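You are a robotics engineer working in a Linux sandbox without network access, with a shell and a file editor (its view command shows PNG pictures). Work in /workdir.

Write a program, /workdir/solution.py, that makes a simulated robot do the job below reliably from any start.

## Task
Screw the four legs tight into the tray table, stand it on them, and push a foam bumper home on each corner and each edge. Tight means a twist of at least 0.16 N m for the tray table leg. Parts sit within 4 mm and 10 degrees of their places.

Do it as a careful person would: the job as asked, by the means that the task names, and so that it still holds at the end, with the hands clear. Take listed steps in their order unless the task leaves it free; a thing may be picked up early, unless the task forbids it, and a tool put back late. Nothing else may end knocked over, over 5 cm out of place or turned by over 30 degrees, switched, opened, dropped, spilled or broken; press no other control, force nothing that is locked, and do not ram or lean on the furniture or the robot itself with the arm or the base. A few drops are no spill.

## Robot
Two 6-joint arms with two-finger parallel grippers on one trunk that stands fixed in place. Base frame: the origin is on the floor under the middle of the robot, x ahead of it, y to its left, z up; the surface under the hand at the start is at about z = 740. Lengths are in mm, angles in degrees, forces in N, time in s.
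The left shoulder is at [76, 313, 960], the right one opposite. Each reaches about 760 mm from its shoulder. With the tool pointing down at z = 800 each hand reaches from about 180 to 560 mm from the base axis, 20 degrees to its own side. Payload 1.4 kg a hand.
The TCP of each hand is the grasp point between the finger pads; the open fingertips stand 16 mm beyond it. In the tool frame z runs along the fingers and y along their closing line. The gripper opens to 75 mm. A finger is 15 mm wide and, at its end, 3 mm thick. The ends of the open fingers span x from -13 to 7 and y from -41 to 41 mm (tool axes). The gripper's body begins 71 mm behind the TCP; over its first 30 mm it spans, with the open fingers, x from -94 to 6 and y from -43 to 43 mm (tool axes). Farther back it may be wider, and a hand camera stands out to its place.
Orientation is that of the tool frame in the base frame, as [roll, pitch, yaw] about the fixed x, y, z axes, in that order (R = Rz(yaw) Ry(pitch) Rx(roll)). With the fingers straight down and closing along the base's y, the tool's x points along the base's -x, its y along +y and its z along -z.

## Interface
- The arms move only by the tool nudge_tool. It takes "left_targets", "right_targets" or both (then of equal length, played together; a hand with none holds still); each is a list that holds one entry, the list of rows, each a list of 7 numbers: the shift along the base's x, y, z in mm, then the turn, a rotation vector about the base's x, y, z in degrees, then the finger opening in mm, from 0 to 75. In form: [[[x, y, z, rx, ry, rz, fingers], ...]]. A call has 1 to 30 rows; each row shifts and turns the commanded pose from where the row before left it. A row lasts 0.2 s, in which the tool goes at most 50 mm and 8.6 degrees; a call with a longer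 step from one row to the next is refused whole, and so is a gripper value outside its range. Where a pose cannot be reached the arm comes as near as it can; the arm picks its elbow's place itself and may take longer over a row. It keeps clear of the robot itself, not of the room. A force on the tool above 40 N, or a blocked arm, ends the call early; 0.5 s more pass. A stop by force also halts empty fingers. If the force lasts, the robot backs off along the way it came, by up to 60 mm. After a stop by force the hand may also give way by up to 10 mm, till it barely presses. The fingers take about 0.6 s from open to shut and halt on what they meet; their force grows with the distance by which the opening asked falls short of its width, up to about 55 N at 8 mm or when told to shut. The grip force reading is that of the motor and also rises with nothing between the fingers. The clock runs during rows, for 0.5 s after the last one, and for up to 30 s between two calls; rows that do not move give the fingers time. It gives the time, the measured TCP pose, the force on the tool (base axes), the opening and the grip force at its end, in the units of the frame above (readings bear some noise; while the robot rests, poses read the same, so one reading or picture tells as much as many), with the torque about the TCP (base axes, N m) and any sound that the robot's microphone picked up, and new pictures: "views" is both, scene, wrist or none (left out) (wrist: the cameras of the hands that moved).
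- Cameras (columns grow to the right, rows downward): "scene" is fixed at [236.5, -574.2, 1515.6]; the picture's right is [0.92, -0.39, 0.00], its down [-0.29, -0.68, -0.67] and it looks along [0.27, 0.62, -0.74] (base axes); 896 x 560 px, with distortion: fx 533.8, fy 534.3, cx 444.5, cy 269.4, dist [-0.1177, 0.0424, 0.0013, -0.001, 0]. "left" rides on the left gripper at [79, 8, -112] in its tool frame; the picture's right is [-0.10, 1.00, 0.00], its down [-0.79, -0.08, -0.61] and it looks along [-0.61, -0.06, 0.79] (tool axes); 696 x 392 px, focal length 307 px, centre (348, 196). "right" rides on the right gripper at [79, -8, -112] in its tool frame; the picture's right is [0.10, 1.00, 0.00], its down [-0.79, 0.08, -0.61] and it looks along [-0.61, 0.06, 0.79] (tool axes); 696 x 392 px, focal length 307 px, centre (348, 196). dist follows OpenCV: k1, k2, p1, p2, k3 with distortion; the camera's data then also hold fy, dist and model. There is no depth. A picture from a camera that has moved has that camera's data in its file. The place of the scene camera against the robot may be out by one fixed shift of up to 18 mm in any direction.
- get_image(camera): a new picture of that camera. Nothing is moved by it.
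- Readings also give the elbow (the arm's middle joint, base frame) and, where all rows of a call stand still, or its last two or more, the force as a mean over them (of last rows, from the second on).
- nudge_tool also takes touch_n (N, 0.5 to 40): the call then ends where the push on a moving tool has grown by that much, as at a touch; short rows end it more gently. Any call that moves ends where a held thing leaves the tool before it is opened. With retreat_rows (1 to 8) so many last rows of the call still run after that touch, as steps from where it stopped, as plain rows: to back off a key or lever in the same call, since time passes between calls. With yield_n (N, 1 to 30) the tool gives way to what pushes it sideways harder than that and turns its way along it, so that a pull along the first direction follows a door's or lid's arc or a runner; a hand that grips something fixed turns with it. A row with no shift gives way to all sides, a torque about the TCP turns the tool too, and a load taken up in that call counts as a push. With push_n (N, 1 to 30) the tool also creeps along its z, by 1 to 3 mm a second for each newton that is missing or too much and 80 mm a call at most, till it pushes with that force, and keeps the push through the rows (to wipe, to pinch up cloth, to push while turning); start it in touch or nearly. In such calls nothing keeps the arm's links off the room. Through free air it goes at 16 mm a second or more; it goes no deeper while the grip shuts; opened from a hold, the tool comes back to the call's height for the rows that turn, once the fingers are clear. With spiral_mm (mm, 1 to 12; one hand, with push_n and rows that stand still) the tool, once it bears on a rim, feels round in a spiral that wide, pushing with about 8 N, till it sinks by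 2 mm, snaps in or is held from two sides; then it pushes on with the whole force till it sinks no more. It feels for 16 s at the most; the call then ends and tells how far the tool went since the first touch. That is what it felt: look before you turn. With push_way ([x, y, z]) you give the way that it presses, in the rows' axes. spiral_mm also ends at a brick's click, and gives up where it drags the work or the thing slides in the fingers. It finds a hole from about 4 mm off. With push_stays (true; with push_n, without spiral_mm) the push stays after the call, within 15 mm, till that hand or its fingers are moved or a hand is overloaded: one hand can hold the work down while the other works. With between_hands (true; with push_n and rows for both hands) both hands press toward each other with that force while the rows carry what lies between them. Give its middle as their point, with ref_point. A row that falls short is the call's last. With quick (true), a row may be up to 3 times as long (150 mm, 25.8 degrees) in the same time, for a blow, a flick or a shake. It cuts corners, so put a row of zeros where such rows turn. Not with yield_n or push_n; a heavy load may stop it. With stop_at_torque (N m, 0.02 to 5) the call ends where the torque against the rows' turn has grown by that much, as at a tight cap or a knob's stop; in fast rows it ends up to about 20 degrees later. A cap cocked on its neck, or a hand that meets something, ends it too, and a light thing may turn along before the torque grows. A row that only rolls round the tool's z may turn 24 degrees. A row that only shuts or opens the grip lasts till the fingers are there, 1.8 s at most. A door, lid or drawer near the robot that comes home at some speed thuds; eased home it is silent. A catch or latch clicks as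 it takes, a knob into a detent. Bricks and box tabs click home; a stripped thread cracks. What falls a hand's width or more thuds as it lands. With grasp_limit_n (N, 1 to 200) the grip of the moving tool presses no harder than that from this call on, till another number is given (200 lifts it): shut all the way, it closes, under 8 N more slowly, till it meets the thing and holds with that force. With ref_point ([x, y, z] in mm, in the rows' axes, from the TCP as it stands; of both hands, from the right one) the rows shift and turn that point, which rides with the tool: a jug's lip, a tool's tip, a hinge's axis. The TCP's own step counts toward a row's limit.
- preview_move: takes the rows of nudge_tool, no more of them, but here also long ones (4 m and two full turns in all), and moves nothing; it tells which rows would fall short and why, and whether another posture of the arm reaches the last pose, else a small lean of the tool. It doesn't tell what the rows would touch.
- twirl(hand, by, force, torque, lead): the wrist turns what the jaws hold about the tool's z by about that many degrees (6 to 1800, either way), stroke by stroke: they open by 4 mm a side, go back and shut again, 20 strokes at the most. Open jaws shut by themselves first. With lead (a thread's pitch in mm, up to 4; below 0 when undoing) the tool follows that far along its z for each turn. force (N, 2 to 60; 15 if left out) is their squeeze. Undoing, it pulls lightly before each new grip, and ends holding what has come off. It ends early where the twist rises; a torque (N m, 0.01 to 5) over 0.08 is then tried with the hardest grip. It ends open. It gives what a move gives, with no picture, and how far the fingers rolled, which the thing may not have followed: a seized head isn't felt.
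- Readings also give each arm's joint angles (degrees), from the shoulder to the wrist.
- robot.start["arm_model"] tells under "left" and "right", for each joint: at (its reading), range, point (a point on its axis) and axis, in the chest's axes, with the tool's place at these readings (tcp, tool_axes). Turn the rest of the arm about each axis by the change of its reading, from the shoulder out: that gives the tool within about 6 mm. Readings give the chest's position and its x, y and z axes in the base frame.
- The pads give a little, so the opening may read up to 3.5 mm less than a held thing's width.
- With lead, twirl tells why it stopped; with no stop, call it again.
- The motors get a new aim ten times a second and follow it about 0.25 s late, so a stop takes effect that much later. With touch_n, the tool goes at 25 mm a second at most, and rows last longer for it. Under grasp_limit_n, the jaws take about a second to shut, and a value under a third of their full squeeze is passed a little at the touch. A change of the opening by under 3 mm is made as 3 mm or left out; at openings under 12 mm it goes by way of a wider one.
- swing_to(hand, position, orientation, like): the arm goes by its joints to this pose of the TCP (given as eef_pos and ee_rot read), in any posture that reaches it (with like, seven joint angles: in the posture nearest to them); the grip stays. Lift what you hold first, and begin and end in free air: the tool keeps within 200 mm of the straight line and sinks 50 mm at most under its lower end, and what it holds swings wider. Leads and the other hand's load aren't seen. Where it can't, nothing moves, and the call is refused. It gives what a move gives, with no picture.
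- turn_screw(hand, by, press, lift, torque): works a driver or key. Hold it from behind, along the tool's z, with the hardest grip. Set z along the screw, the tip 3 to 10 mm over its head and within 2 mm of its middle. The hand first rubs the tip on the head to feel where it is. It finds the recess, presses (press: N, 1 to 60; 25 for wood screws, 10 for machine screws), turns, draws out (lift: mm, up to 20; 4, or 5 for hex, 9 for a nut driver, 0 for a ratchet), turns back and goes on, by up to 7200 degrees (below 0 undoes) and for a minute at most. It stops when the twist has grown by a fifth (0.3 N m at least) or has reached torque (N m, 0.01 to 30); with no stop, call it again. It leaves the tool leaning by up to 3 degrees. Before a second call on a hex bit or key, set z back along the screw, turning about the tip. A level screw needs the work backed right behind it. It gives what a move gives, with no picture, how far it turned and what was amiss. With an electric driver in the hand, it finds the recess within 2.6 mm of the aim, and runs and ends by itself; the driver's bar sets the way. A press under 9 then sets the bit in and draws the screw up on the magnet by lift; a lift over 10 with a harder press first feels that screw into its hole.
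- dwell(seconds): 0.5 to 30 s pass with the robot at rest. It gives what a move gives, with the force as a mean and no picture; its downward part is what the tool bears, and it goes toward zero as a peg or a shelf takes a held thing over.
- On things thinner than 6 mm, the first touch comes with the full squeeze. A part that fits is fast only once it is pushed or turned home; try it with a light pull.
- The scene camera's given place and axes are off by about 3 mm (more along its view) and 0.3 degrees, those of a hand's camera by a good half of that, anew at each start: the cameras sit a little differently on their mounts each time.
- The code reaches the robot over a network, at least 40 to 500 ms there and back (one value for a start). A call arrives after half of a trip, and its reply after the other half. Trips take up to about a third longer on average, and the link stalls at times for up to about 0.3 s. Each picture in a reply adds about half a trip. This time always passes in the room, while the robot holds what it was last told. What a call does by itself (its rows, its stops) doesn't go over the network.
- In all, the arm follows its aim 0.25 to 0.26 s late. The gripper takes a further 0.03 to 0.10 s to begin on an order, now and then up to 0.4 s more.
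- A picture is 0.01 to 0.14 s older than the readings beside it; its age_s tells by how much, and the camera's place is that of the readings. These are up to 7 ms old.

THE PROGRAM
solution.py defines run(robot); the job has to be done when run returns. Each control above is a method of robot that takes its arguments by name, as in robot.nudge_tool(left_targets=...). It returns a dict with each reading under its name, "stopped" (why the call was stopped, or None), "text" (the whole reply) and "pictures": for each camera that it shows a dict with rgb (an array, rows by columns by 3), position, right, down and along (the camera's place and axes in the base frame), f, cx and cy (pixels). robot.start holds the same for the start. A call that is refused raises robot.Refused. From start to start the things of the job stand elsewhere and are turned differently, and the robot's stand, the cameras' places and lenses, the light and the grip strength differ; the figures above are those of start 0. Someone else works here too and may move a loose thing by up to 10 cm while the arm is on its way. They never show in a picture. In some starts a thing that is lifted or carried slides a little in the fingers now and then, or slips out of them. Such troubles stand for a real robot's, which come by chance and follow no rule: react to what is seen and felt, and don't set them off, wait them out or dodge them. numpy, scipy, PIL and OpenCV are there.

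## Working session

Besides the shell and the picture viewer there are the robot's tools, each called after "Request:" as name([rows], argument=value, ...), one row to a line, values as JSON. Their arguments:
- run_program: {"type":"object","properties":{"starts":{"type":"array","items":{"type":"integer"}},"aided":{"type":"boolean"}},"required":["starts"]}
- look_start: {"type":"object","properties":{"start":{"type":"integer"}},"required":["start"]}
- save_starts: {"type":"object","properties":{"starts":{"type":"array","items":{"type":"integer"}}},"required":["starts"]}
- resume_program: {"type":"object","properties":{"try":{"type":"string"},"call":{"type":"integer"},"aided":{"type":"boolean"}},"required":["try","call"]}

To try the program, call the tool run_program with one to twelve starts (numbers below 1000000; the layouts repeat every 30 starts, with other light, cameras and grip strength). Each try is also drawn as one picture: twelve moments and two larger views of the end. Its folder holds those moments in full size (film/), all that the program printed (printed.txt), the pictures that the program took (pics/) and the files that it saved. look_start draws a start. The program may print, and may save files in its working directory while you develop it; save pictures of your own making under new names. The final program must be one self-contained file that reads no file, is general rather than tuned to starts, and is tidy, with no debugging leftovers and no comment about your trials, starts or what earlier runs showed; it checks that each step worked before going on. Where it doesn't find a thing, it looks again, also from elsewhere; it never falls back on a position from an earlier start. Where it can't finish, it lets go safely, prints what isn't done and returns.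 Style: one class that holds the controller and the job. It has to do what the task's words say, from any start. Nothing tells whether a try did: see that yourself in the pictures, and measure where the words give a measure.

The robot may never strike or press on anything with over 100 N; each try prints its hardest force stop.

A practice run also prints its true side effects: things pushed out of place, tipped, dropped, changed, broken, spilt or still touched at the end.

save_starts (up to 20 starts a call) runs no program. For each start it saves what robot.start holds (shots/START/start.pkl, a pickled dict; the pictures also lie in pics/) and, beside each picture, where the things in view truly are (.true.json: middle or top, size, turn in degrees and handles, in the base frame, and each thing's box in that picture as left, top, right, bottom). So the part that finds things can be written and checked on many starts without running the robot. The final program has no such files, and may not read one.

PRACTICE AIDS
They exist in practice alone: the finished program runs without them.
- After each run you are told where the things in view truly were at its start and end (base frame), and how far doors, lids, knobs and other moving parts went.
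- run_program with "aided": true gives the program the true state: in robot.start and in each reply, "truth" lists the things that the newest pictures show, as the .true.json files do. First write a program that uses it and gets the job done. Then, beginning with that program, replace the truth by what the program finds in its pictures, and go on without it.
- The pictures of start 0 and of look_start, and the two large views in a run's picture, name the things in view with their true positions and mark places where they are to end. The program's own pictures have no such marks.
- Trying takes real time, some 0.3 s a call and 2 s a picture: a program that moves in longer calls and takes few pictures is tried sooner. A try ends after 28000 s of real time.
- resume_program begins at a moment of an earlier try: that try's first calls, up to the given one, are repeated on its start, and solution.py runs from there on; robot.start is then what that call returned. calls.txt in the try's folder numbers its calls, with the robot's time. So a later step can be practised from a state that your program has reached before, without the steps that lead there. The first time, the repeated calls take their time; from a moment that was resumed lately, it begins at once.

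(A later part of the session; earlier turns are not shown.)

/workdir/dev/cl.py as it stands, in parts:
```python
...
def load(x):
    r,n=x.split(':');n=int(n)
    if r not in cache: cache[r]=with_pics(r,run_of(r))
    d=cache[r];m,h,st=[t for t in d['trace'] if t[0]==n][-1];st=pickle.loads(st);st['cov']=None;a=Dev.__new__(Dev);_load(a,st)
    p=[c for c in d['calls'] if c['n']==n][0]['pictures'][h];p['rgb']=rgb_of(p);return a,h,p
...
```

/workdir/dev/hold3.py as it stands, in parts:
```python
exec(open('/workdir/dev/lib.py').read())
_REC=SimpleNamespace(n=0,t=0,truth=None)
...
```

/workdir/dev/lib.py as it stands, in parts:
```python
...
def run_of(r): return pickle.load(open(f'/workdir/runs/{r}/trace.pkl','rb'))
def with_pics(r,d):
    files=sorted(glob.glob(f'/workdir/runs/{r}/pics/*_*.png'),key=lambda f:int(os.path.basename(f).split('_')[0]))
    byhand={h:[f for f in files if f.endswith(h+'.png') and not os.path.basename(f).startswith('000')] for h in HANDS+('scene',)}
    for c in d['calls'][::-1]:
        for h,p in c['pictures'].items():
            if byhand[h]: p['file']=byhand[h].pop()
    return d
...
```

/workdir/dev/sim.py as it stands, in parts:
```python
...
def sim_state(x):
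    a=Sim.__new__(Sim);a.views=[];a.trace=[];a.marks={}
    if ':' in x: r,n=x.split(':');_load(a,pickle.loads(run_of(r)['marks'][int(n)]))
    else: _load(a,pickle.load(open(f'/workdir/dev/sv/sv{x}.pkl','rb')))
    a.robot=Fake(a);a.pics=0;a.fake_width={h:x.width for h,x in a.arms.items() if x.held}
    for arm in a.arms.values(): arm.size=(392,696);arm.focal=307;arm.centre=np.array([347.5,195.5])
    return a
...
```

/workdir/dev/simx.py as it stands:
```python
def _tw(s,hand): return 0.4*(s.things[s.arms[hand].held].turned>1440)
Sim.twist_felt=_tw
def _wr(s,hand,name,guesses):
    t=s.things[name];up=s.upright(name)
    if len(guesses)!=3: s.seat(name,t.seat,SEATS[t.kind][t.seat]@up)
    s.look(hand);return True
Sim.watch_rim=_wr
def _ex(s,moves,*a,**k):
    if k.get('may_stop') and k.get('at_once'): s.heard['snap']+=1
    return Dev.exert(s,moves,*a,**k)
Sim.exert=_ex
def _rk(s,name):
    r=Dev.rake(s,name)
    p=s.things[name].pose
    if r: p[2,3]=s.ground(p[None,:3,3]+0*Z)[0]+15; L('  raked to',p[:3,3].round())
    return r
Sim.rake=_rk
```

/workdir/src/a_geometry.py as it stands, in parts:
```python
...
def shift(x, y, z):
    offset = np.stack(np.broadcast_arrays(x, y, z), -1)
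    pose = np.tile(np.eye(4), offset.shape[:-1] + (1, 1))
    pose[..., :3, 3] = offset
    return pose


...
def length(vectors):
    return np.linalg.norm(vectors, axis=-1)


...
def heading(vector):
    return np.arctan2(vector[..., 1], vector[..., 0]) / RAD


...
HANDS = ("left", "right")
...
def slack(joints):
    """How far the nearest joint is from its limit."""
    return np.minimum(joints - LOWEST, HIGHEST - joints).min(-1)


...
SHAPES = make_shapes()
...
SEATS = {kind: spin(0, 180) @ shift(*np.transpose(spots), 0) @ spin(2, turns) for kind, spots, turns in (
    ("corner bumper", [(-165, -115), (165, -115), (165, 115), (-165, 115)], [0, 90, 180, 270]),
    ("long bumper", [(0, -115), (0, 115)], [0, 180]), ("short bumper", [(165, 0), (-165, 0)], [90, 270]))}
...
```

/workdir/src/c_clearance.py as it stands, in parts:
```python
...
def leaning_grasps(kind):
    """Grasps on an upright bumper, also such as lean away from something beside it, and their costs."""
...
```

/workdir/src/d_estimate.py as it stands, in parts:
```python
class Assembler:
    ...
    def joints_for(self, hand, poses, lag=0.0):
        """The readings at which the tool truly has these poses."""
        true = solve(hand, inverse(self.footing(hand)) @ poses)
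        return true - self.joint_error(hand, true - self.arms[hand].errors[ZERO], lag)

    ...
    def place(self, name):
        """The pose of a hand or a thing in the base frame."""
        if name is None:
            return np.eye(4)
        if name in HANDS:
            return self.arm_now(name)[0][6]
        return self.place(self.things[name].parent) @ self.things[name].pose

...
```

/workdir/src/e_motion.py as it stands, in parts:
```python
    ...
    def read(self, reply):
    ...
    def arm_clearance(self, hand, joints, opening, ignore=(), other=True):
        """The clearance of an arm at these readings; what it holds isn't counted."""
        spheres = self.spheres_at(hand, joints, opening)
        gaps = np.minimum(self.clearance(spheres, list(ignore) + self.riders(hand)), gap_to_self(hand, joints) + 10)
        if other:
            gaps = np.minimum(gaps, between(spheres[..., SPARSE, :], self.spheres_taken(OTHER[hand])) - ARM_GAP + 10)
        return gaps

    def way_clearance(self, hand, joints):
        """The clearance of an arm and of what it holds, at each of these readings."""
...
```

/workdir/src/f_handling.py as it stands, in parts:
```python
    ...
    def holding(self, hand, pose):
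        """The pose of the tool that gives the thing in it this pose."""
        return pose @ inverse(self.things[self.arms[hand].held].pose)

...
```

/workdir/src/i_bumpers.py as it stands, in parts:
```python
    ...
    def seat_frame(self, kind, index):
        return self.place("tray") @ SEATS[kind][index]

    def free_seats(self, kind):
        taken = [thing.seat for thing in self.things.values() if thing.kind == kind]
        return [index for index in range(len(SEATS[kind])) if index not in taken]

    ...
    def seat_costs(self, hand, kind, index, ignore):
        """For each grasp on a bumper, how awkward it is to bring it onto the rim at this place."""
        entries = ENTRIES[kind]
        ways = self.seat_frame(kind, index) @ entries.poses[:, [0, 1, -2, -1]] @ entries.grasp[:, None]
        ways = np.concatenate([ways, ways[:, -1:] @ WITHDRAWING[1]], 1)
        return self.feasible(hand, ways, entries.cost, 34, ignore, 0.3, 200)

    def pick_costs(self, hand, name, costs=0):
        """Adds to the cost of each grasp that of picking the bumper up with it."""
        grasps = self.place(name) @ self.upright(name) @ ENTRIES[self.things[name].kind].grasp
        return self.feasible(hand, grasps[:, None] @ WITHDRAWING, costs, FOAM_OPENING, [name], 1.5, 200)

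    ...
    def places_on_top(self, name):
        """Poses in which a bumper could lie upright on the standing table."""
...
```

```bash
cd /workdir; grep -n "^PATIENCE\|^FOAM\|^TABLE\|^TRAY\|^FLIPPED\|^BOARD\|^DESK\|^WITHDRAWING\|^PUSHES\|^ARM_GAP" src/*.py; sed -n '/^def slot_turned_right/,/^def /p' src/b_pictures.py; sed -n '/def travel/,/def park/p' src/e_motion.py | grep -v "^ *L("; sed -n '/def plan_standing/,/def shift_tray/p' src/h_turn.py | grep -v "^ *L(" | head -75
```

```text
src/a_geometry.py:206:DESK, BOARD_TOP = 740.0, 746.0
src/a_geometry.py:209:BOARD_HALF, TRAY_HALF = np.array([175.0, 420.0]), np.array([165.0, 115.0, 6.0])
src/a_geometry.py:212:FOAM_BACK, FOAM_LIP, FOAM_WIDTH, FOAM_HALF, FOAM_OPENING = 11.0, 19.0, 30.0, 16.0, 46.0
src/a_geometry.py:214:TABLE_WEIGHT, TABLE_CENTRE, ON_EDGE, PIVOT_FRICTION = 8.0, np.array([[0, 0, 23.0]]), 104.5, 160.0
src/a_geometry.py:215:TABLE_HEIGHT, STUD_ROLL = BOARD_TOP + 137.3, 90.0
src/a_geometry.py:216:TABLE_SECTION = np.array([[0, side * y, z] for side in (-1, 1) for y, z in ((115, -6), (115, 6), (81, 137.0))])
src/a_geometry.py:369:FLIPPED = {kind: motion(np.r_[0, 0, 0, 180 * way]) for kind, way in INWARD.items()}
src/c_clearance.py:14:ARM_GAP, SPARSE = 38.0, np.r_[0, 7, 12, 15, 17, 24, 29, 32, 34, 36, 40, 42:59]
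src/c_clearance.py:190:PUSHES, STEADYING, HOLD_DOWN, COUNTER, CLAMPING = (18.0, 23.0, 27.0, 31.0), 11.0, 26.0, 0.5, 9.0
src/c_clearance.py:191:PATIENCE = 22
src/c_clearance.py:192:WITHDRAWING = shift(0, 0, np.array([0, -45]))
def slot_turned_right(views, pose, half):
    """An edge bumper's outline hardly tells where its slot is, but the shadow does."""
    middle = shift(0, (FOAM_LIP - FOAM_BACK) / 2, 0)
    poses = pose @ middle @ spin(0, [0, 180, 90, 270]) @ inverse(middle)
    return max(poses, key=lambda turned: slot_shadow(views, turned, half) - 0.3 * abs(turned[2, 1]))
    def travel(self, hand, goal, hold=1, room=90):
        """Takes an arm to these joint angles, moving the other one out of the way if need be."""
        other = OTHER[hand]
        may_move = not self.arms[other].held
        if self.arms[hand].rows > 150:
            self.take_over(hand)
        if may_move and between(self.spheres_at(hand, goal, 50), self.spheres_now(other)) < room:
            self.park(other)
        path = self.route(hand, goal)
        if path is None and may_move:
            self.park(other)
        self.follow(hand, self.way_out(hand, goal) if path is None else path, hold)

    def way_out(self, hand, goal):
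        """A route to the goal; a hand that is hemmed in first backs off."""
        path = self.route(hand, goal)
        if path is None and self.way_clearance(hand, self.arms[hand].joints) < 22:
            self.back_off(hand)
            path = self.route(hand, goal)
        if path is None:
            raise RuntimeError(f"the {hand} arm has no free way")
        return path

    def follow(self, hand, path, hold):
        """Goes along a route, the slower the nearer it comes to something."""
        joints = np.vstack([self.arms[hand].joints, path])
        steps = length(np.diff(self.spheres_at(hand, joints, 0)[:, [0, 34, 46], :3], axis=0)).max(1)
        gaps = ndimage.minimum_filter1d(self.way_clearance(hand, joints), 3)[1:]
        pace = 1.0 if self.arms[hand].held else 1.4
        self.drive({hand: path}, pace, hold, least=pace * steps / np.interp(gaps, (3, 12, 22), (12, 25, 80)) + 1e-3)

    def is_parked(self, hand):
        return np.abs(self.arms[hand].joints - PARKED * MIRROR[hand]).max() < 6

    def park(self, hand):
    def plan_standing(self):
        """One hand pinches the slab's top edge, carries the table to its place and rolls it onto its feet."""
        table, board = self.across(), self.place("board")
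        table = table @ spin(2, 0 if table[2, 1] < 0 else 180)
        angles = np.r_[np.full(4, self.tilt()), 115, 125, 135, 145, 152, 160, 179, 179]
        shares, lifts = np.r_[0, 0, 0, 0.25, 0.5, 0.75, 0.95, np.ones(5)], np.r_[0, 0, 40, 45, 45, 35, 15, np.zeros(5)]
        poses = shift(0, 0, lifts) @ rolling(table, self.tilt() - angles)
        spot, angle, roll = grid((-25, 0, 25), np.arange(-50, 51, 10), (90, -90))
        pinches = shift(spot, 14 - TRAY_HALF[1], 0) @ spin(2, angle - 90) @ spin(1, -90) @ spin(2, roll)
        x, y, turn = grid(board[0, 3] + np.arange(-87, 60, 8), board[1, 3] + np.arange(-60, 81, 7),
                          wrapped(90 - heading(table[:3, 0]), 180) + np.arange(-20, 21, 10))
        wishes = self.standing_costs(shift(x, y, 0) @ spin(2, heading(table[:3, 0]) + turn))
        parts, best = self.table_parts(), None
        spheres = self.spheres_of(parts)[::2]
        for i in np.argsort(wishes)[:300]:
            if best and wishes[i] + 2 > best.cost:
                break
            turned = poses.copy()
            turned[:, :3, :3] = (spin(2, turn[i] * shares) @ poses)[:, :3, :3]
            path = carry(spin(2, turn[i]), poses[:, :3, 3] - poses[-1, :3, 3])[:, :2] + [x[i], y[i]]
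            turned[:, :2, 3] = poses[0, :2, 3] + np.outer(shares, path[7] - poses[0, :2, 3])
            turned[7:, :2, 3] = path[7:]
            motions = turned @ inverse(table)
            if (not self.has_footing(turned[-1])
                    or self.clearance(placed_spheres(motions[2:], spheres), parts, floor=False).min() < 8):
                continue
            ways = motions @ (table @ pinches)[:, None]
            ways[:, -2:, :3, :3] = ways[:, -3:-2, :3, :3]
            ways[:, [0, -1]] = ways[:, [0, -1]] @ WITHDRAWING[1]
            for hand in HANDS:
                costs = self.feasible(hand, ways, wishes[i] + np.abs(spot) / 25 + (angle / 50) ** 2,
                                      GRASP_OPENING, parts, 3, 10, (parts, motions))
                if costs.min() < (best.cost if best else np.inf):
                    best = SimpleNamespace(hand=hand, way=ways[np.argmin(costs)], poses=motions @ self.place("tray"),
                                           cost=costs.min())
        return best

    def tip_onto_feet(self, plan):
        hand = plan.hand
        self.reach(hand, "tray", inverse(plan.poses[0]) @ plan.way[1], GRASP_OPENING)
        self.clasp(hand, "tray", 12)
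        self.attach("tray", hand)
        self.watch_table((2, 0.5, 2, 1, 2, 1), self.place(hand))
        self.carry_table(plan.poses[1:10] @ inverse(self.place("tray")), [0.5, 1, 1, 1, 1, 0.9, 0.4, 0.2, 0.25])
        self.watch_table((2, 0.5, 2, 1, 2, 1), self.place(hand))
        self.attach("tray", None)
        self.touches_ground("tray")
        table = self.place("tray")
        table = table @ spin(2, 0 if table[2, 1] < 0 else 180)
        motions = rolling(table, (self.tilt() - 180) * np.linspace(0.25, 1, 4)) @ inverse(table)
        tools = np.tile(self.place(hand), (4, 1, 1))
        tools[:, :3, 3] = (motions @ tools)[:, :3, 3] + np.outer([1, 0.6, 0.2, 0], 8 * Z)
        lowering = {hand: (tools, np.outer([1, 1, 1, 0], 3 * Z))}
        if self.exert(lowering, 0.3, 2, fingers=(38, None), may_stop=True):
            self.exert(lowering, 0.3, 2, may_stop=True)
        self.things["tray"].pose = motions[-1] @ self.place("tray")
        self.loosen("tray", (5, 5, 3, 2, 2, 3))
        self.stands_upright("tray")
        self.release(hand, GRASP_OPENING + 5)
        self.confirm("tray")

    def plan_sliding(self):
        """How both hands can clamp the standing table by its ends and slide it to a far better place, or None."""
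        table, parts, count = self.across(), self.table_parts(), 1500
        x, y, share = grid(self.place("board")[0, 3] + np.arange(-87, 60, 8), table[1, 3] + np.arange(-90, 91, 10),
                           (0.5, 1))
        motions = self.slides(x, y, share * wrapped(90 - heading(table[:3, 0]), 180))
        gains = self.standing_costs(table[None]) - self.standing_costs(motions[:, -1] @ table)
        legs = placed_spheres(motions[:, 1:], self.spheres_of(LEGS)[::3])
        gains *= self.has_footing(motions[:, -1] @ table) & (self.clearance(legs, parts, floor=False).min(1) > 3)
        starts, costs = {}, {}
        for hand in HANDS:
            outward = SIDE[hand] * table[:3, 0]
            spot = table[:3, 3] + (TRAY_HALF[0] + 35) * outward - 4 * Z
            lean, side, roll = self.random.uniform((-15, -20, -110), (40, 20, 110), (count, 3)).T
```

```bash
cd /workdir; cp -r src dev/src_10; sed -n '/^def leaning_grasps/,/^def /p' src/c_clearance.py; sed -n '/def route/,/def travel/p' src/e_motion.py | grep -v "^ *L("; sed -n '/def feasible/,/^    def [a-z_]*(self, hand, goal/p' src/e_motion.py | head -50; sed -n '/def ground/,/def /p;/def floor/,/def /p;/def way_clearance/,/def /p;/def arm_clearance/,/def /p' src/*.py; python3 - <<'E'
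import pickle
for r in ('069_start126','069_start138','069_start143'):
    m=pickle.load(open(f'/workdir/runs/{r}/trace.pkl','rb'))['marks'];print(r,sorted(m)[-28:])
E
```

```text
def leaning_grasps(kind):
    """Grasps on an upright bumper, also such as lean away from something beside it, and their costs."""
    angles = np.repeat([0, -16, 16, -28, 28], len(ENTRIES[kind].grasp))
    grasps = np.array([moved(grasp, np.r_[0, 0, 0, angle * np.cross(grasp[:3, 1], Z)])
                       for angle, grasp in zip(angles, np.tile(ENTRIES[kind].grasp, (5, 1, 1)))])
    grasps = grasps @ shift(0, 0, np.minimum(tip_height(grasps, FOAM_OPENING) + 12, 0) / -grasps[:, 2, 2])
    keep = gap_to_kind(kind, grasps, FOAM_OPENING) > 1
    return grasps[keep], (np.tile(ENTRIES[kind].cost, 5) + np.abs(angles) / 2)[keep]


def bumper_touches(kind):
    def route(self, hand, goal):
        """A path of joint angles to the goal that keeps clear of everything, or None."""
        start = self.arms[hand].joints
        ends = np.array([start, goal])
        end_gaps, poses = self.way_clearance(hand, ends), self.frames(hand, ends)[:, 6]

        def raised(end, height, back=0):
            shares = np.array([1, 0.75, 0.5])
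            options = self.joints_for(hand, shift(0, 0, height * shares) @ poses[end] @ shift(0, 0, -back * shares))
            fine = slack(options) > -25
            return np.clip(options[np.argmax(fine)], LOWEST + 2, HIGHEST - 2) if fine.any() else ends[end]

        detours = [[]] + [[raised(0, first), raised(1, second)] for first, second in
                          ((18, 18), (40, 40), (100, 40), (40, 100), (100, 100), (170, 170))]
        for count in range(120):
            lifts = self.random.uniform(-20, (140, 70), (2, 2)).clip(0)
            middle = (start + goal) / 2 + self.random.normal([0, -20, -10, 0, 0, 0], [15, 15, 15, 15, 15, 30])
            detours.append([raised(0, *lifts[0]), *[np.clip(middle, LOWEST + 5, HIGHEST - 5)] * (count % 2),
                            raised(1, *lifts[1])])
        best, least = None, -8
        for detour in detours:
            path = subdivided(np.array([start, *detour, goal]), 2.5)
            run = np.r_[0, np.cumsum(length(np.diff(tool(hand, path)[:, :3, 3], axis=0)))]
            needed = np.minimum(22, np.minimum(end_gaps[0] - 2 + run / 6, end_gaps[1] - 2 + (run[-1] - run) / 6))
            spare = (self.way_clearance(hand, path) - needed).min()
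            if spare > least:
                best, least = path[1:], spare
            if spare >= 0:
                break
        return best

    def travel(self, hand, goal, hold=1, room=90):
    def feasible(self, hand, poses, costs, opening, ignore=(), margin=2.5, enough=40, carried=None):
        """The costs of sequences of poses, with awkwardness and closeness added; the cheapest only.

        Carried gives things that move along, and their motion at each pose of the sequence.
        """
        costs, checked = costs + self.rate(hand, poses)[1], np.full(len(poses), np.inf)
        order = np.argsort(costs)[:min(3000, np.isfinite(costs).sum())]
        batch = max(20, 500 // poses.shape[1])
        for first in range(0, len(order), batch):
            chosen = order[first:first + batch]
            joints = self.joints_for(hand, poses[chosen])
            spheres = self.spheres_at(hand, joints, opening)
            gaps = self.clearance(spheres, [*ignore, *self.riders(hand), *(carried[0] if carried else ())])
            gaps = np.minimum(gaps, gap_to_self(hand, joints) - 7)
            if carried:
                gaps = np.minimum(gaps, self.gap_from(carried[0], placed_spheres(inverse(carried[1]), spheres)))
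            gaps = gaps.min(-1)
            checked[chosen] = np.where(gaps > margin, costs[chosen] + 4 / np.maximum(gaps, 1), np.inf)
            if np.isfinite(checked).sum() >= enough:
                break
        return checked

    # ----------------------------------------------------------------------------------- finding

    def survey(self):
        """Looks over the desk from several sides, finds all things and calibrates the arms."""
        for hand in HANDS:
            self.take_over(hand)
            self.arms[hand].opening = 0.0
        views = []
        for joints in SURVEY:
            self.drive({hand: joints * MIRROR[hand] for hand in HANDS}, hold=2)
            views += self.pictures(*HANDS)
        if not self.search("board", views):
            raise RuntimeError("the work board was not found")
        for name in PARTS[:1] + ["leaflet"] + PARTS[1:]:
            if not self.search(name, views):
                self.lose(name)
        self.revisit(views, [name for name in self.things if self.is_known(name)])
        self.views = views

    def ground(self, points, but=None):
        """The height of the desk, the board or the flat tray under each point."""
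        local = carry(inverse(self.place("board")), points)
        level = np.where((np.abs(local[..., :2]) < BOARD_HALF).all(-1), BOARD_TOP, DESK)
        if "tray" in self.things and but != "tray" and abs(self.place("tray")[2, 2]) > 0.99:
            local, top = carry(inverse(self.place("tray")), points), self.place("tray")[2, 3] + TRAY_HALF[2]
            level = np.where((np.abs(local[..., :2]) < TRAY_HALF[:2] - 2).all(-1)
                             & (points[..., 2] > top - 8), top, level)
        return level

    def lowest(self, name):
    def floor(self, spheres):
        """The height of the board where a sphere is over it or next to it, and else that of the desk."""
        board = np.abs(spheres[..., :2] - self.place("board")[:2, 3])
        return np.where((board < BOARD_HALF + 3 + spheres[..., 3:]).all(-1), BOARD_TOP, DESK)

    def clearance(self, spheres, ignore=(), floor=True):
    def arm_clearance(self, hand, joints, opening, ignore=(), other=True):
        """The clearance of an arm at these readings; what it holds isn't counted."""
        spheres = self.spheres_at(hand, joints, opening)
        gaps = np.minimum(self.clearance(spheres, list(ignore) + self.riders(hand)), gap_to_self(hand, joints) + 10)
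        if other:
            gaps = np.minimum(gaps, between(spheres[..., SPARSE, :], self.spheres_taken(OTHER[hand])) - ARM_GAP + 10)
        return gaps

    def way_clearance(self, hand, joints):
    def way_clearance(self, hand, joints):
        """The clearance of an arm and of what it holds, at each of these readings."""
        arm, riders = self.arms[hand], self.riders(hand)
        gaps = self.arm_clearance(hand, joints, max(arm.width, arm.opening))
        if riders:
            spheres = placed_spheres(self.frames(hand, joints)[..., 6, :, :], self.spheres_of(riders, hand))
            gaps = np.minimum(gaps, self.clearance(spheres, riders))
            gaps = np.minimum(gaps, between(spheres, self.spheres_now(OTHER[hand])[SPARSE]) - 15)
        return gaps

    def route(self, hand, goal):
069_start126 [581, 590, 605, 610, 622, 628, 633, 639, 653, 658, 665, 677, 687, 694, 703, 715, 721, 727, 732, 737, 741, 746, 752, 756, 760, 765, 767, 771]
069_start138 [624, 628, 648, 652, 664, 669, 675, 685, 695, 700, 705, 711, 724, 729, 735, 745, 754, 764, 775, 780, 784, 788, 792, 796, 800, 804, 806, 810]
069_start143 [503, 511, 521, 532, 543, 557, 562, 569, 578, 588, 594, 599, 605, 611, 615, 620, 624, 626, 634, 640, 645, 651, 658, 663, 668, 672, 674, 678]
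```

```bash
cd /workdir; export OMP_NUM_THREADS=1 OPENBLAS_NUM_THREADS=1; cat dev/lib.py | head -20; cat > dev/m_q.py <<'E'
import time
np.set_printoptions(precision=1,suppress=True,linewidth=200)
for kind in SEATS:
    g,c=leaning_grasps(kind);print(kind,len(g),'pos range',g[:,:3,3].min(0),g[:,:3,3].max(0),'max slant',np.degrees(np.arccos(-g[:,2,2])).max(), (length(g[:,:3,3])>60).sum())
a=sim_state('069_start143:605');n='short bumper 2'
print('tray',a.place('tray')[:3,3],heading(a.place('tray')[:3,0]),'bumper',a.place(n)[:3,3],a.place(n)[:3,1],a.place(n)[2,2])
k='short bumper';idx=a.free_seats(k)[0];print('seat',a.seat_frame(k,idx)[:3,3],a.seat_frame(k,idx)[:3,1])
for h in HANDS:
    s=a.seat_costs(h,k,idx,[n]);p=a.pick_costs(h,n);print(h,'seat',np.isfinite(s).sum(),s.min(),'pick',np.isfinite(p).sum(),'both',np.isfinite(s+p).sum())
b=sim_state('069_start143:594');print('before', b.things[n].origin[:3,1],b.things[n].origin[2,2])
b=sim_state('069_start143:599');print('set down',b.place(n)[:3,3],b.place(n)[:3,1],b.place(n)[2,2])
a=sim_state('069_start126:760');n='long bumper 1';k='long bumper'
print('tray',a.place('tray')[:3,3],heading(a.place('tray')[:3,0]),'bumper',a.place(n)[:3,3],a.place(n)[:3,1],a.place(n)[2,2],a.things[n].lost)
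idx=a.free_seats(k)[0];print('seat',a.seat_frame(k,idx)[:3,3],a.seat_frame(k,idx)[:3,1],'on top',len(a.places_on_top(n)), SHAPES[k].solids[0].half)
for h in HANDS:
    s=a.seat_costs(h,k,idx,[n]);p=a.pick_costs(h,n);print(h,'seat',np.isfinite(s).sum(),s.min(),'pick',np.isfinite(p).sum(),'both',np.isfinite(s+p).sum())
a=sim_state('069_start138:580');h='left';n=a.arms[h].held
goal=a.joints_for(h,a.holding(h,shift(0,0,25)@a.things[n].origin));print('138',n,a.things[n].origin[:3,3],a.way_clearance(h,np.array([a.arms[h].joints,goal])),slack(goal),a.arm_clearance(h,goal,30),a.place('tray')[:3,3],a.place(n)[:3,3])
E
python3 dev/sim.py m_q 2>&1 | tail -22; grep -n "MARK\|fitting\|plan " runs/069_start138/log.txt | awk -F'[[ ]' '$2>=500 && $2<=530' | cut -c1-150
```

```text
import sys,pickle,json,time,glob,os
os.chdir('/tmp')
src=''.join(open(f).read() for f in sorted(glob.glob('/workdir/'+os.environ.get('SRC','src')+'/[a-y]_*.py')))+open('/workdir/dev/harness.py').read()
exec(src)
os.chdir('/workdir')
def L(*a): 
    if VERB: print(*a)
VERB=False
def run_of(r): return pickle.load(open(f'/workdir/runs/{r}/trace.pkl','rb'))
def with_pics(r,d):
    files=sorted(glob.glob(f'/workdir/runs/{r}/pics/*_*.png'),key=lambda f:int(os.path.basename(f).split('_')[0]))
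    byhand={h:[f for f in files if f.endswith(h+'.png') and not os.path.basename(f).startswith('000')] for h in HANDS+('scene',)}
    for c in d['calls'][::-1]:
        for h,p in c['pictures'].items():
            if byhand[h]: p['file']=byhand[h].pop()
    return d
def rgb_of(p): return cv2.imread(p['file'])[...,::-1].copy()
class Replay:
    class Refused(Exception): pass
    def __init__(s,r):
corner bumper 208 pos range [-50.3 -50.3   3.8] [124.3 124.3  49.2] max slant 63.80204698912111 38
long bumper 1180 pos range [-132.3   -2.7    3.8] [132.3  10.7  49.2] max slant 63.80204698912111 126
short bumper 670 pos range [-132.3   -2.7    3.8] [132.3  10.7  49.2] max slant 63.80204698912111 78
tray [374.8 -28.6 884.5] -92.07111699028736 bumper [347.5  47.6 904.6] [-0. -0.  1.] -0.01610328529602606
seat [380.8 136.3 884.1] [-0. -1.  0.]
left seat 25 1.8053524886712269 pick 0 both 0
right seat 2 8.756819841961175 pick 0 both 0
before [-0.  -1.  -0.1] -0.9947120689648292
set down [346.8  46.2 906.5] [-0.9 -0.4  0. ] -0.9999999916093244
tray [407.   76.5 884.1] 88.96906347978864 bumper [411.3  28.7 901.1] [-0. -0.  1.] -0.01059988565823823 False
seat [522.   74.4 883.5] [-1.  0.  0.] on top 191 [113.  15.  16.]
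left seat 5 6.564021927192261 pick 0 both 0
right seat 0 inf pick 0 both 0
138 long bumper 1 [ 409.1 -165.9  762.7] [  8.5 -73.8] -12.161999446085092 -73.81681322795666 [383.   77.2 883.4] [211.5  65.6 886.8]
492:[506 1550] MARK push_home long bumper 2
498:[516 1580] MARK push_home long bumper 2
505:[524 1602]   fitting 1 [267.2  80.8] long bumper 1 left 7.4 at [-9.9  4.   6.4] [ 0.6  0.  -0.8] q [-46. -17. 143.  17.  14.  20.] hold [375.   7.
506:[524 1602] MARK fit_bumper 
507:[524 1602] MARK pick_up left long bumper 1 12
```

```bash
cd /workdir; export OMP_NUM_THREADS=1; cat > /tmp/p.py <<'E'
exec(open('/workdir/dev/lib.py').read())
r='069_start143';d=with_pics(r,run_of(r));ims=[]
for i,c in enumerate(d['calls']):
    if 589<=i<=610:
        for h,p in c['pictures'].items():
            ims.append(cv2.putText(cv2.imread(p['file']),f'{i} {h}',(5,20),0,.7,(0,255,255),2))
ims=(ims+[ims[0]*0]*4)[:4]
cv2.imwrite('/tmp/o.png',np.vstack([np.hstack(ims[:2]),np.hstack(ims[2:4])]))
E
python3 /tmp/p.py; sed -n '/^def slot_shadow/,/^def /p' src/b_pictures.py; sed -n '/def unexplained/,/    def [a-z]*(self, name/p' src/*.py | head -30; grep -h " slot " runs/06[69]_*/log.txt | sed 's/  */ /g' | awk '{$1="";$2="";print}' | grep -vE "\[-?0\.[0-9]? -?1\. -?0\.[0-9]?\] \[-?0\.[0-9]? -?1\. -?0\.[0-9]? ?\]|\[ ?-?0\.[0-9]? -?1\. -?0\.[0-9]? ?\] \[ ?-?0\.[0-9]? -?1\. -?0\.[0-9]? ?\]" | head -20
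```

```text
def slot_shadow(views, pose, half):
    """How much the views speak for an edge bumper's slot being where this pose has it.

    Across a slot the light dips and rises again on the farther lip; across a back it only fades.
    """
    votes, weights = [0], [0.3]
    for view in views:
        eye = carry(inverse(pose), view.camera[None, :3, 3])[0] - [0, FOAM_LIP - 5, 0]
        across = np.cross(X, unit(eye * [0, 1, 1])) * np.sign(eye[2])
        lip = 11 * abs(across[2])
        offsets = np.r_[np.linspace(lip - 6, 3.5 - lip, 6), -lip - np.arange(3)]
        points = carry(pose, block(np.linspace(-0.85, 0.85, 15) * half, [FOAM_LIP - 5], [0]))[:, None]
        points = points + np.outer(offsets, pose[:3, :3] @ across)
        pixels, depths = project(view, view.camera, points), (points - view.camera[:3, 3]) @ view.camera[:3, 2]
        colours = colours_at(view, pixels)
        seen = ((colours != HIDDEN) & (sample(view.depths, (pixels - 1.5) / 4, smooth=False) > depths - 12)).all(1)
        if seen.sum() > 4 and eye[1] > 0.4 * length(eye[1:]):
            light = np.median(np.log(sample(view.light, pixels[seen]) + 4), 0)
            is_lip = np.isin(colours[seen, 6:], (FOAM, DARK)).mean() > 0.5
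            votes.append(np.clip(4 * (light[6:].mean() - light[:6].min()), -1, is_lip))
            weights.append(min(300 / length(eye), 1) ** 3)
    return np.average(votes, weights=weights)


def slot_turned_right(views, pose, half):
    def unexplained(self, view):
        """The view with what known things account for blanked, its camera, and their depths."""
        arm, (rows, columns) = self.arms[view.hand], view.colours.shape
        now = arm.joints, arm.lag
        arm.joints, arm.lag, arm.placed = view.joints, view.lag, None
        pixels = np.stack(grid(np.arange(1.5, rows, 4), np.arange(1.5, columns, 4))[::-1], -1)
        names, expected, depths = (found.reshape(-1, columns // 4) for found in self.cast(view, pixels))
        camera = self.camera(view.hand)
        (arm.joints, arm.lag), arm.placed = now, None

        def covering(mask):
            return ndimage.binary_dilation(mask).repeat(4, 0).repeat(4, 1)[:rows, :columns]

        colours = view.colours.copy()
        if self.is_known("tray") and self.is_known("leaflet"):
            colours[(colours == WOOD) & ~covering((names == "tray") | (names == "leaflet"))] = LEG_WOOD
        for colour in (FOAM, LEG_WOOD, DARK):
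            colours[covering(expected == colour) & (colours == colour)] = HIDDEN
        if "leaflet" not in self.things:
            colours[covering(names == "tray")] = PLAIN
        colours[covering(expected == HIDDEN)] = HIDDEN
        colours[covering(names == "leaflet") & (colours == FOAM)] = PLAIN
        depths = np.where(names == "board", 9999, np.minimum(depths, 9999)).astype(np.float32)
        return SimpleNamespace(colours=colours, depths=depths, camera=camera, light=view.light,
                               focal=view.focal, centre=view.centre)

    def is_known(self, name):
        thing = self.things.get(name)
        return bool(thing) and not thing.lost and (thing.parent != "tray" or self.is_known("tray"))

  slot long bumper 2 [0.9 0.5 0.1] [0.9 0.5 0.1]
  slot short bumper 2 [-0.9 -0.4 -0. ] [-0.9 -0.4 -0. ]
  slot long bumper 2 [0.9 0.5 0. ] [0.9 0.5 0. ]
  slot short bumper 2 [-1. -0. 0.] [-1. -0. 0.]
  slot long bumper 1 [-1. -0.1 -0. ] [-1. -0.1 -0. ]
  slot long bumper 2 [0.9 0.4 0. ] [0.9 0.4 0. ]
  slot long bumper 2 [0.9 0.5 0. ] [0.9 0.5 0. ]
  slot short bumper 2 [-1. -0.2 -0. ] [-1. -0.2 -0. ]
  slot short bumper 2 [0. 0. 1.] [-0. 1. -0.]
  slot short bumper 2 [-1. -0.1 0. ] [-1. -0.1 0. ]
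  slot long bumper 2 [0. 0. 1.] [ 0. 1. -0.]
  slot long bumper 2 [-1. 0.1 0. ] [-1. 0.1 0. ]
  slot short bumper 1 [-0.3 -0.9 0. ] [-0.3 -0.9 0. ]
  slot long bumper 2 [-1. -0.1 0. ] [-1. -0.1 0. ]
  slot short bumper 1 [-0.5 -0.9 0. ] [-0.5 -0.9 0. ]
  slot long bumper 2 [0.9 0.4 0. ] [0.9 0.4 0. ]
  slot long bumper 2 [-1. -0.2 -0. ] [-1. -0.2 -0. ]
  slot long bumper 1 [1. 0.1 0.2] [-1. -0.1 -0.2]
  slot long bumper 1 [0.1 0. 1. ] [-0.8 -0.6 0.1]
  slot long bumper 1 [0. 0. 1.] [0. 0. 1.]
```

View /tmp/o.png

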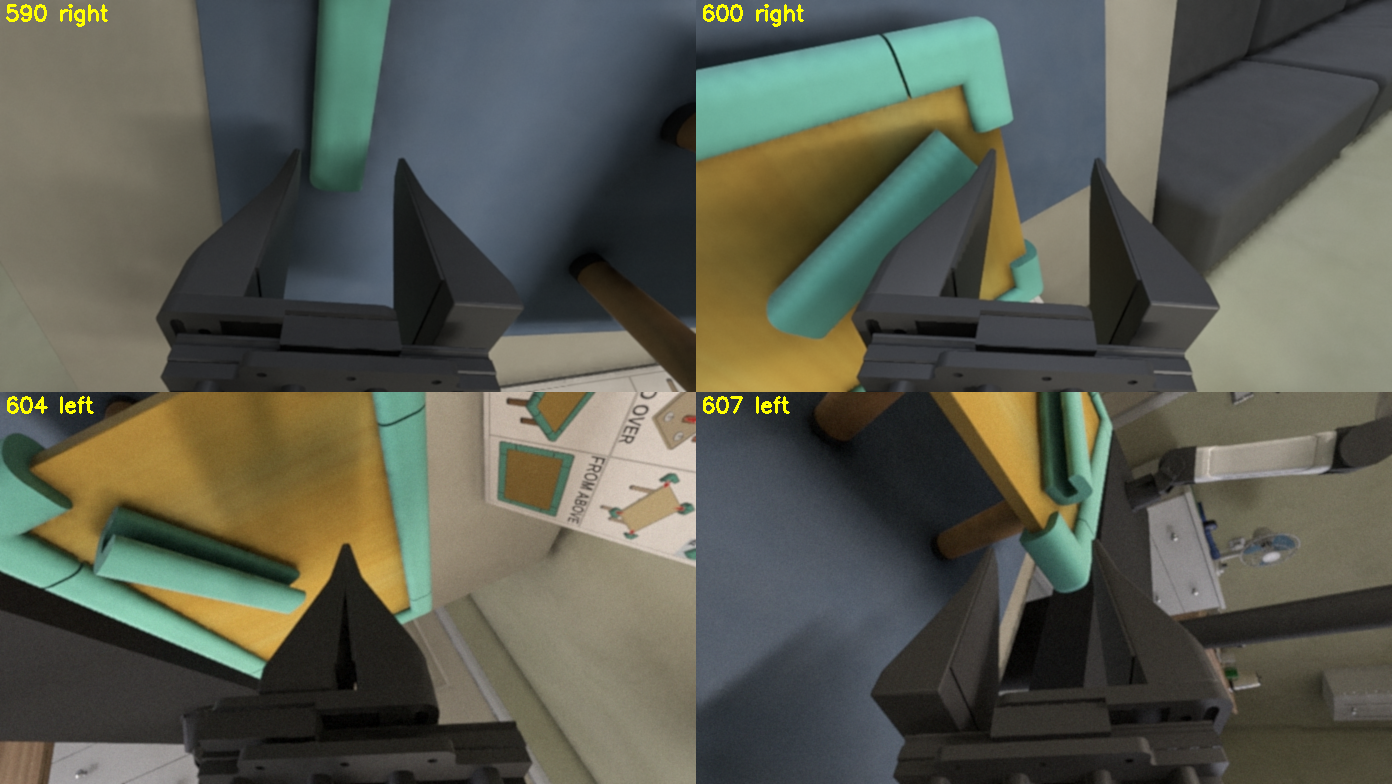

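```bash
cd /workdir; sed -n '/def plan_both_hands/,/def tip_onto_edge/p' src/h_turn.py | grep -v "^ *L("; sed -n '/def rate/,/def feasible/p' src/e_motion.py; sed -n '/def attach/,/def seat/p;/def stands_upright/,/    def [a-z_]*(self, view/p;/def lose/,/    def /p' src/d_estimate.py | head -70; sed -n '/^def pointing_down/,/^def /p;/^def tip_height/,/^def /p' src/*.py; sed -n 365,372p src/a_geometry.py; sed -n 186,193p src/c_clearance.py; grep -n "def is_standing" -A2 src/*.py; sed -n '/^def run/,$p' dev/harness.py; sed -n 148,153p src/c_clearance.py;  sed -n 255,257p src/e_motion.py
```

```text
    def rate(self, hand, poses):
        """The joint angles for sequences of poses, and how awkward each is: infinite if out of reach."""
        true = solve(hand, inverse(self.footing(hand)) @ poses)
        rough = true - self.arms[hand].errors[ZERO]
        room = slack(rough).min(-1)
        cost = (np.maximum(9 - room, 0) ** 2 / 20 + (np.abs(rough[..., 4]).max(-1) / 70) ** 4
                + (np.abs(rough[..., 5]).max(-1) / 130) ** 2
                + (np.maximum(STRETCHED + 24 - true[..., 2].min(-1), 0) / 12) ** 2
                + (np.maximum(true[..., 3].max(-1) - CROOKED + 8, 0) / 8) ** 2)
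        return rough, np.where(room > 2.5, cost, np.inf)

    def feasible(self, hand, poses, costs, opening, ignore=(), margin=2.5, enough=40, carried=None):
    def lose(self, name):
        """Gives up the place of a thing; under the desk, its stand-in is in nobody's way."""
        spot = self.place(name)[:2, 3] if name in self.things else self.place("board")[:2, 3]
        self.put(name, shift(*spot, DESK - 150), np.ones(6))
        self.things[name].lost = True
        self.done.discard(name)

    def loosen(self, name, spread, frame=None):
    def attach(self, name, parent):
        """From now on the thing moves with this hand or thing, or stays where it is."""
        thing, pose = self.things[name], self.place(name)
        change = np.eye(len(self.cov))
        change[thing.block] += adjoint(inverse(pose)) @ (self.twist(thing.parent) - self.twist(parent))
        self.cov = change @ self.cov @ change.T
        thing.pose, thing.parent = inverse(self.place(parent)) @ pose, parent

    def constrain(self, name, parent, frame, twist, spread):
        """The thing lies by this twist, in the frame's axes, from where it is believed to be."""
        known = np.isfinite(spread)
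        rows = adjoint(inverse(frame)) @ (self.twist(name) - self.twist(parent))
        self.observe(rows[known], np.asarray(twist)[known], np.asarray(spread)[known])

    def ground(self, points, but=None):
        """The height of the desk, the board or the flat tray under each point."""
        local = carry(inverse(self.place("board")), points)
        level = np.where((np.abs(local[..., :2]) < BOARD_HALF).all(-1), BOARD_TOP, DESK)
        if "tray" in self.things and but != "tray" and abs(self.place("tray")[2, 2]) > 0.99:
            local, top = carry(inverse(self.place("tray")), points), self.place("tray")[2, 3] + TRAY_HALF[2]
            level = np.where((np.abs(local[..., :2]) < TRAY_HALF[:2] - 2).all(-1)
                             & (points[..., 2] > top - 8), top, level)
        return level

    def lowest(self, name):
        """The point of a thing, with what is fixed to it, that is nearest to the ground; its height."""
        points = np.concatenate([carry(self.place(part), SHAPES[self.things[part].kind].samples[:, 0])
                                 for part in [name] + self.riders(name)])
        heights = points[:, 2] - self.ground(points, name)
        return points[np.argmin(heights)], heights.min()

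    def touches_ground(self, name, spread=0.4):
        point, height = self.lowest(name)
        if abs(height) < 12:
            self.constrain(name, None, shift(*point), -height * np.r_[Z, 0, 0, 0],
                           [np.inf, np.inf, spread, np.inf, np.inf, np.inf])

    def stands_upright(self, name):
    def stands_upright(self, name):
        """The thing rests on the ground with its z axis upward or downward."""
        """The thing rests on the ground with its z axis upward or downward."""
        pose = self.place(name)
        pose = self.place(name)
        self.constrain(name, None, shift(*pose[:3, 3]),
        self.constrain(name, None, shift(*pose[:3, 3]),
                       np.r_[0, 0, 0, aligning(pose[:3, 2] * np.sign(pose[2, 2]), Z)],
                       np.r_[0, 0, 0, aligning(pose[:3, 2] * np.sign(pose[2, 2]), Z)],
                       [np.inf, np.inf, np.inf, 0.15, 0.15, np.inf])
                       [np.inf, np.inf, np.inf, 0.15, 0.15, np.inf])
        self.touches_ground(name, 0.25)
        self.touches_ground(name, 0.25)


    # ------------------------------------------------------------------------------------ seeing
    # ------------------------------------------------------------------------------------ seeing


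    def view_of(self, hand, picture):
    def view_of(self, hand, picture):
        arm = self.arms[hand]
        arm = self.arms[hand]
        rgb = picture["rgb"].astype(np.float32)
def pointing_down(yaw, lean=0.0, side=0.0):
    """Fingers down with the camera behind them as seen along yaw, leaned by two angles."""
    return spin(2, yaw) @ spin(1, 180 - np.asarray(lean, float)) @ spin(0, side)


# --------------------------------------------------------------------------------------- things

DESK, BOARD_TOP = 740.0, 746.0
PLAIN, BLUE, FOAM, WOOD, LEG_WOOD, DARK, HIDDEN = range(7)
EDGE_BIAS = np.array([0, 1.0, 0.3, -0.15, 0.2, 0.2, 0])
BOARD_HALF, TRAY_HALF = np.array([175.0, 420.0]), np.array([165.0, 115.0, 6.0])
STUDS = np.array([[117, 67, 7.0], [-117, 67, 7], [-117, -67, 7], [117, -67, 7]])
LEG_RADIUS, FOOT_RADIUS, LEG_HALF, STUD_LENGTH, PLATE_RADIUS = 16.0, 14.0, 65.0, 15.0, 20.7
FOAM_BACK, FOAM_LIP, FOAM_WIDTH, FOAM_HALF, FOAM_OPENING = 11.0, 19.0, 30.0, 16.0, 46.0
LEG_OPENING, GRASP_OPENING, TOP_GRIP, TRAY_FRICTION, THREAD = 54.0, 45.0, 25.0, 3.5, 4 * 360
TABLE_WEIGHT, TABLE_CENTRE, ON_EDGE, PIVOT_FRICTION = 8.0, np.array([[0, 0, 23.0]]), 104.5, 160.0
TABLE_HEIGHT, STUD_ROLL = BOARD_TOP + 137.3, 90.0
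TABLE_SECTION = np.array([[0, side * y, z] for side in (-1, 1) for y, z in ((115, -6), (115, 6), (81, 137.0))])


def block(xs, ys, zs):
def tip_height(poses, opening):
    """The height at which the fingers end."""
    spheres = placed_spheres(poses, hand_spheres(opening)[:2 * len(FINGER_SPHERES)])
    return (spheres[..., 2] - spheres[..., 3]).min(-1)


def gap_to_kind(kind, poses, opening):
SEATS = {kind: spin(0, 180) @ shift(*np.transpose(spots), 0) @ spin(2, turns) for kind, spots, turns in (
    ("corner bumper", [(-165, -115), (165, -115), (165, 115), (-165, 115)], [0, 90, 180, 270]),
    ("long bumper", [(0, -115), (0, 115)], [0, 180]), ("short bumper", [(165, 0), (-165, 0)], [90, 270]))}
INWARD = {"corner bumper": unit(X + Y), "long bumper": Y, "short bumper": Y}
FLIPPED = {kind: motion(np.r_[0, 0, 0, 180 * way]) for kind, way in INWARD.items()}


ENTRIES = {kind: bumper_grasps(kind) for kind in SEATS}
TOUCHES = {kind: bumper_touches(kind) for kind in SEATS}
PUSHES, STEADYING, HOLD_DOWN, COUNTER, CLAMPING = (18.0, 23.0, 27.0, 31.0), 11.0, 26.0, 0.5, 9.0
PATIENCE = 22
WITHDRAWING = shift(0, 0, np.array([0, -45]))
MIRROR = {"left": np.ones(6), "right": np.array([-1, 1, 1, 1, -1, -1.0])}
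src/d_estimate.py:332:    def is_standing(self):
src/d_estimate.py-333-        return self.is_known("tray") and self.place("tray")[2, 2] < -0.98
src/d_estimate.py-334-
def run(robot):
    global _REC
    def stop(*a): raise SystemExit('watchdog')
    try: _signal.signal(_signal.SIGVTALRM, stop); _signal.setitimer(_signal.ITIMER_VIRTUAL, 2400, 5)
    except Exception: pass
    _REC = _Rec(robot, RESUME[0] if RESUME else 0)
    if RESUME:
        a = Dev.__new__(Dev); a.robot = _REC; a.views = []; a.trace = []; a.marks = {}; _load(a, _pickle.loads(_zlib.decompress(_b64.b64decode(RESUME[1]))))
    else: a = Dev(_REC)
    try: main(a)
    except BaseException:
        L(_tb.format_exc()); print(_tb.format_exc()[-700:])
    a.mark('end')
    _pickle.dump(dict(calls=_REC.calls, trace=a.trace, marks=a.marks, start={k: v for k, v in robot.start.items()}), open('trace.pkl', 'wb'))
    print('calls', _REC.n, 'time', _REC.t, 'cpu', round(_time.process_time()), 'wall', round(_time.time() - _REC.t0))
def _pf(s, names, index, **k):
    r = Assembler.plan_fitting(s, names, index, **k); seat = s.seat_frame(s.things[names[0]].kind, index)
    L('  fitting', index, seat[:2, 3], *([r.name, r.hand, round(r.costs.min(), 1), 'at', r.entry.grasp[:3, 3], r.entry.grasp[:3, 2], 'q', s.joints_for(r.hand, seat @ r.entry.poses[-1] @ r.entry.grasp).round(), 'hold', (s.place('tray') @ r.hold)[:3, 3].round()] if r else [None])); return r
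Dev.plan_fitting = _pf
def _pp(s, name, index, pose, *a, **k):
    r = Assembler.plan_push(s, name, index, pose, *a, **k)
    if len(a) < 2 or not r: L('  pushing', name, index, *([r.hand, round(r.cost, 1), 'at', r.touch[:3, 3], r.touch[:3, 2], 'slant', round(r.slant, 2), 'q', s.joints_for(r.hand, s.seat_frame(s.things[name].kind, index) @ r.touch).round(), 'hold', (s.place('tray') @ r.hold)[:3, 3].round()] if r else [None]))
    return r
Dev.plan_push = _pp
    tips = np.interp(overhang, (-35, -15), (-5, -10 if opening else -22)) - opening / 2 * np.abs(poses[:, 2, 1])
    poses = shift(0, 0, tips - tip_height(poses, opening)) @ shift(*-70 * INWARD[kind]) @ poses
    for _ in range(12):
        poses = shift(*np.outer(INWARD[kind], gap_to_kind(kind, poses, opening))) @ poses
    costs = (np.maximum(overhang, -10 - overhang).clip(0) / 20) ** 2 + (side / (16 if opening else 30)) ** 2 + (turn / 35) ** 2
    keep = (overhang < 40) & (length(poses[:, :2, 3]) < 32)
        """The room that an arm takes up, and where the robot itself believes it to be."""
        arm = self.arms[hand]
        return np.concatenate([self.spheres_now(hand)[SPARSE], arm_spheres(chain(hand, arm.command), arm.width)[SPARSE]])
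```

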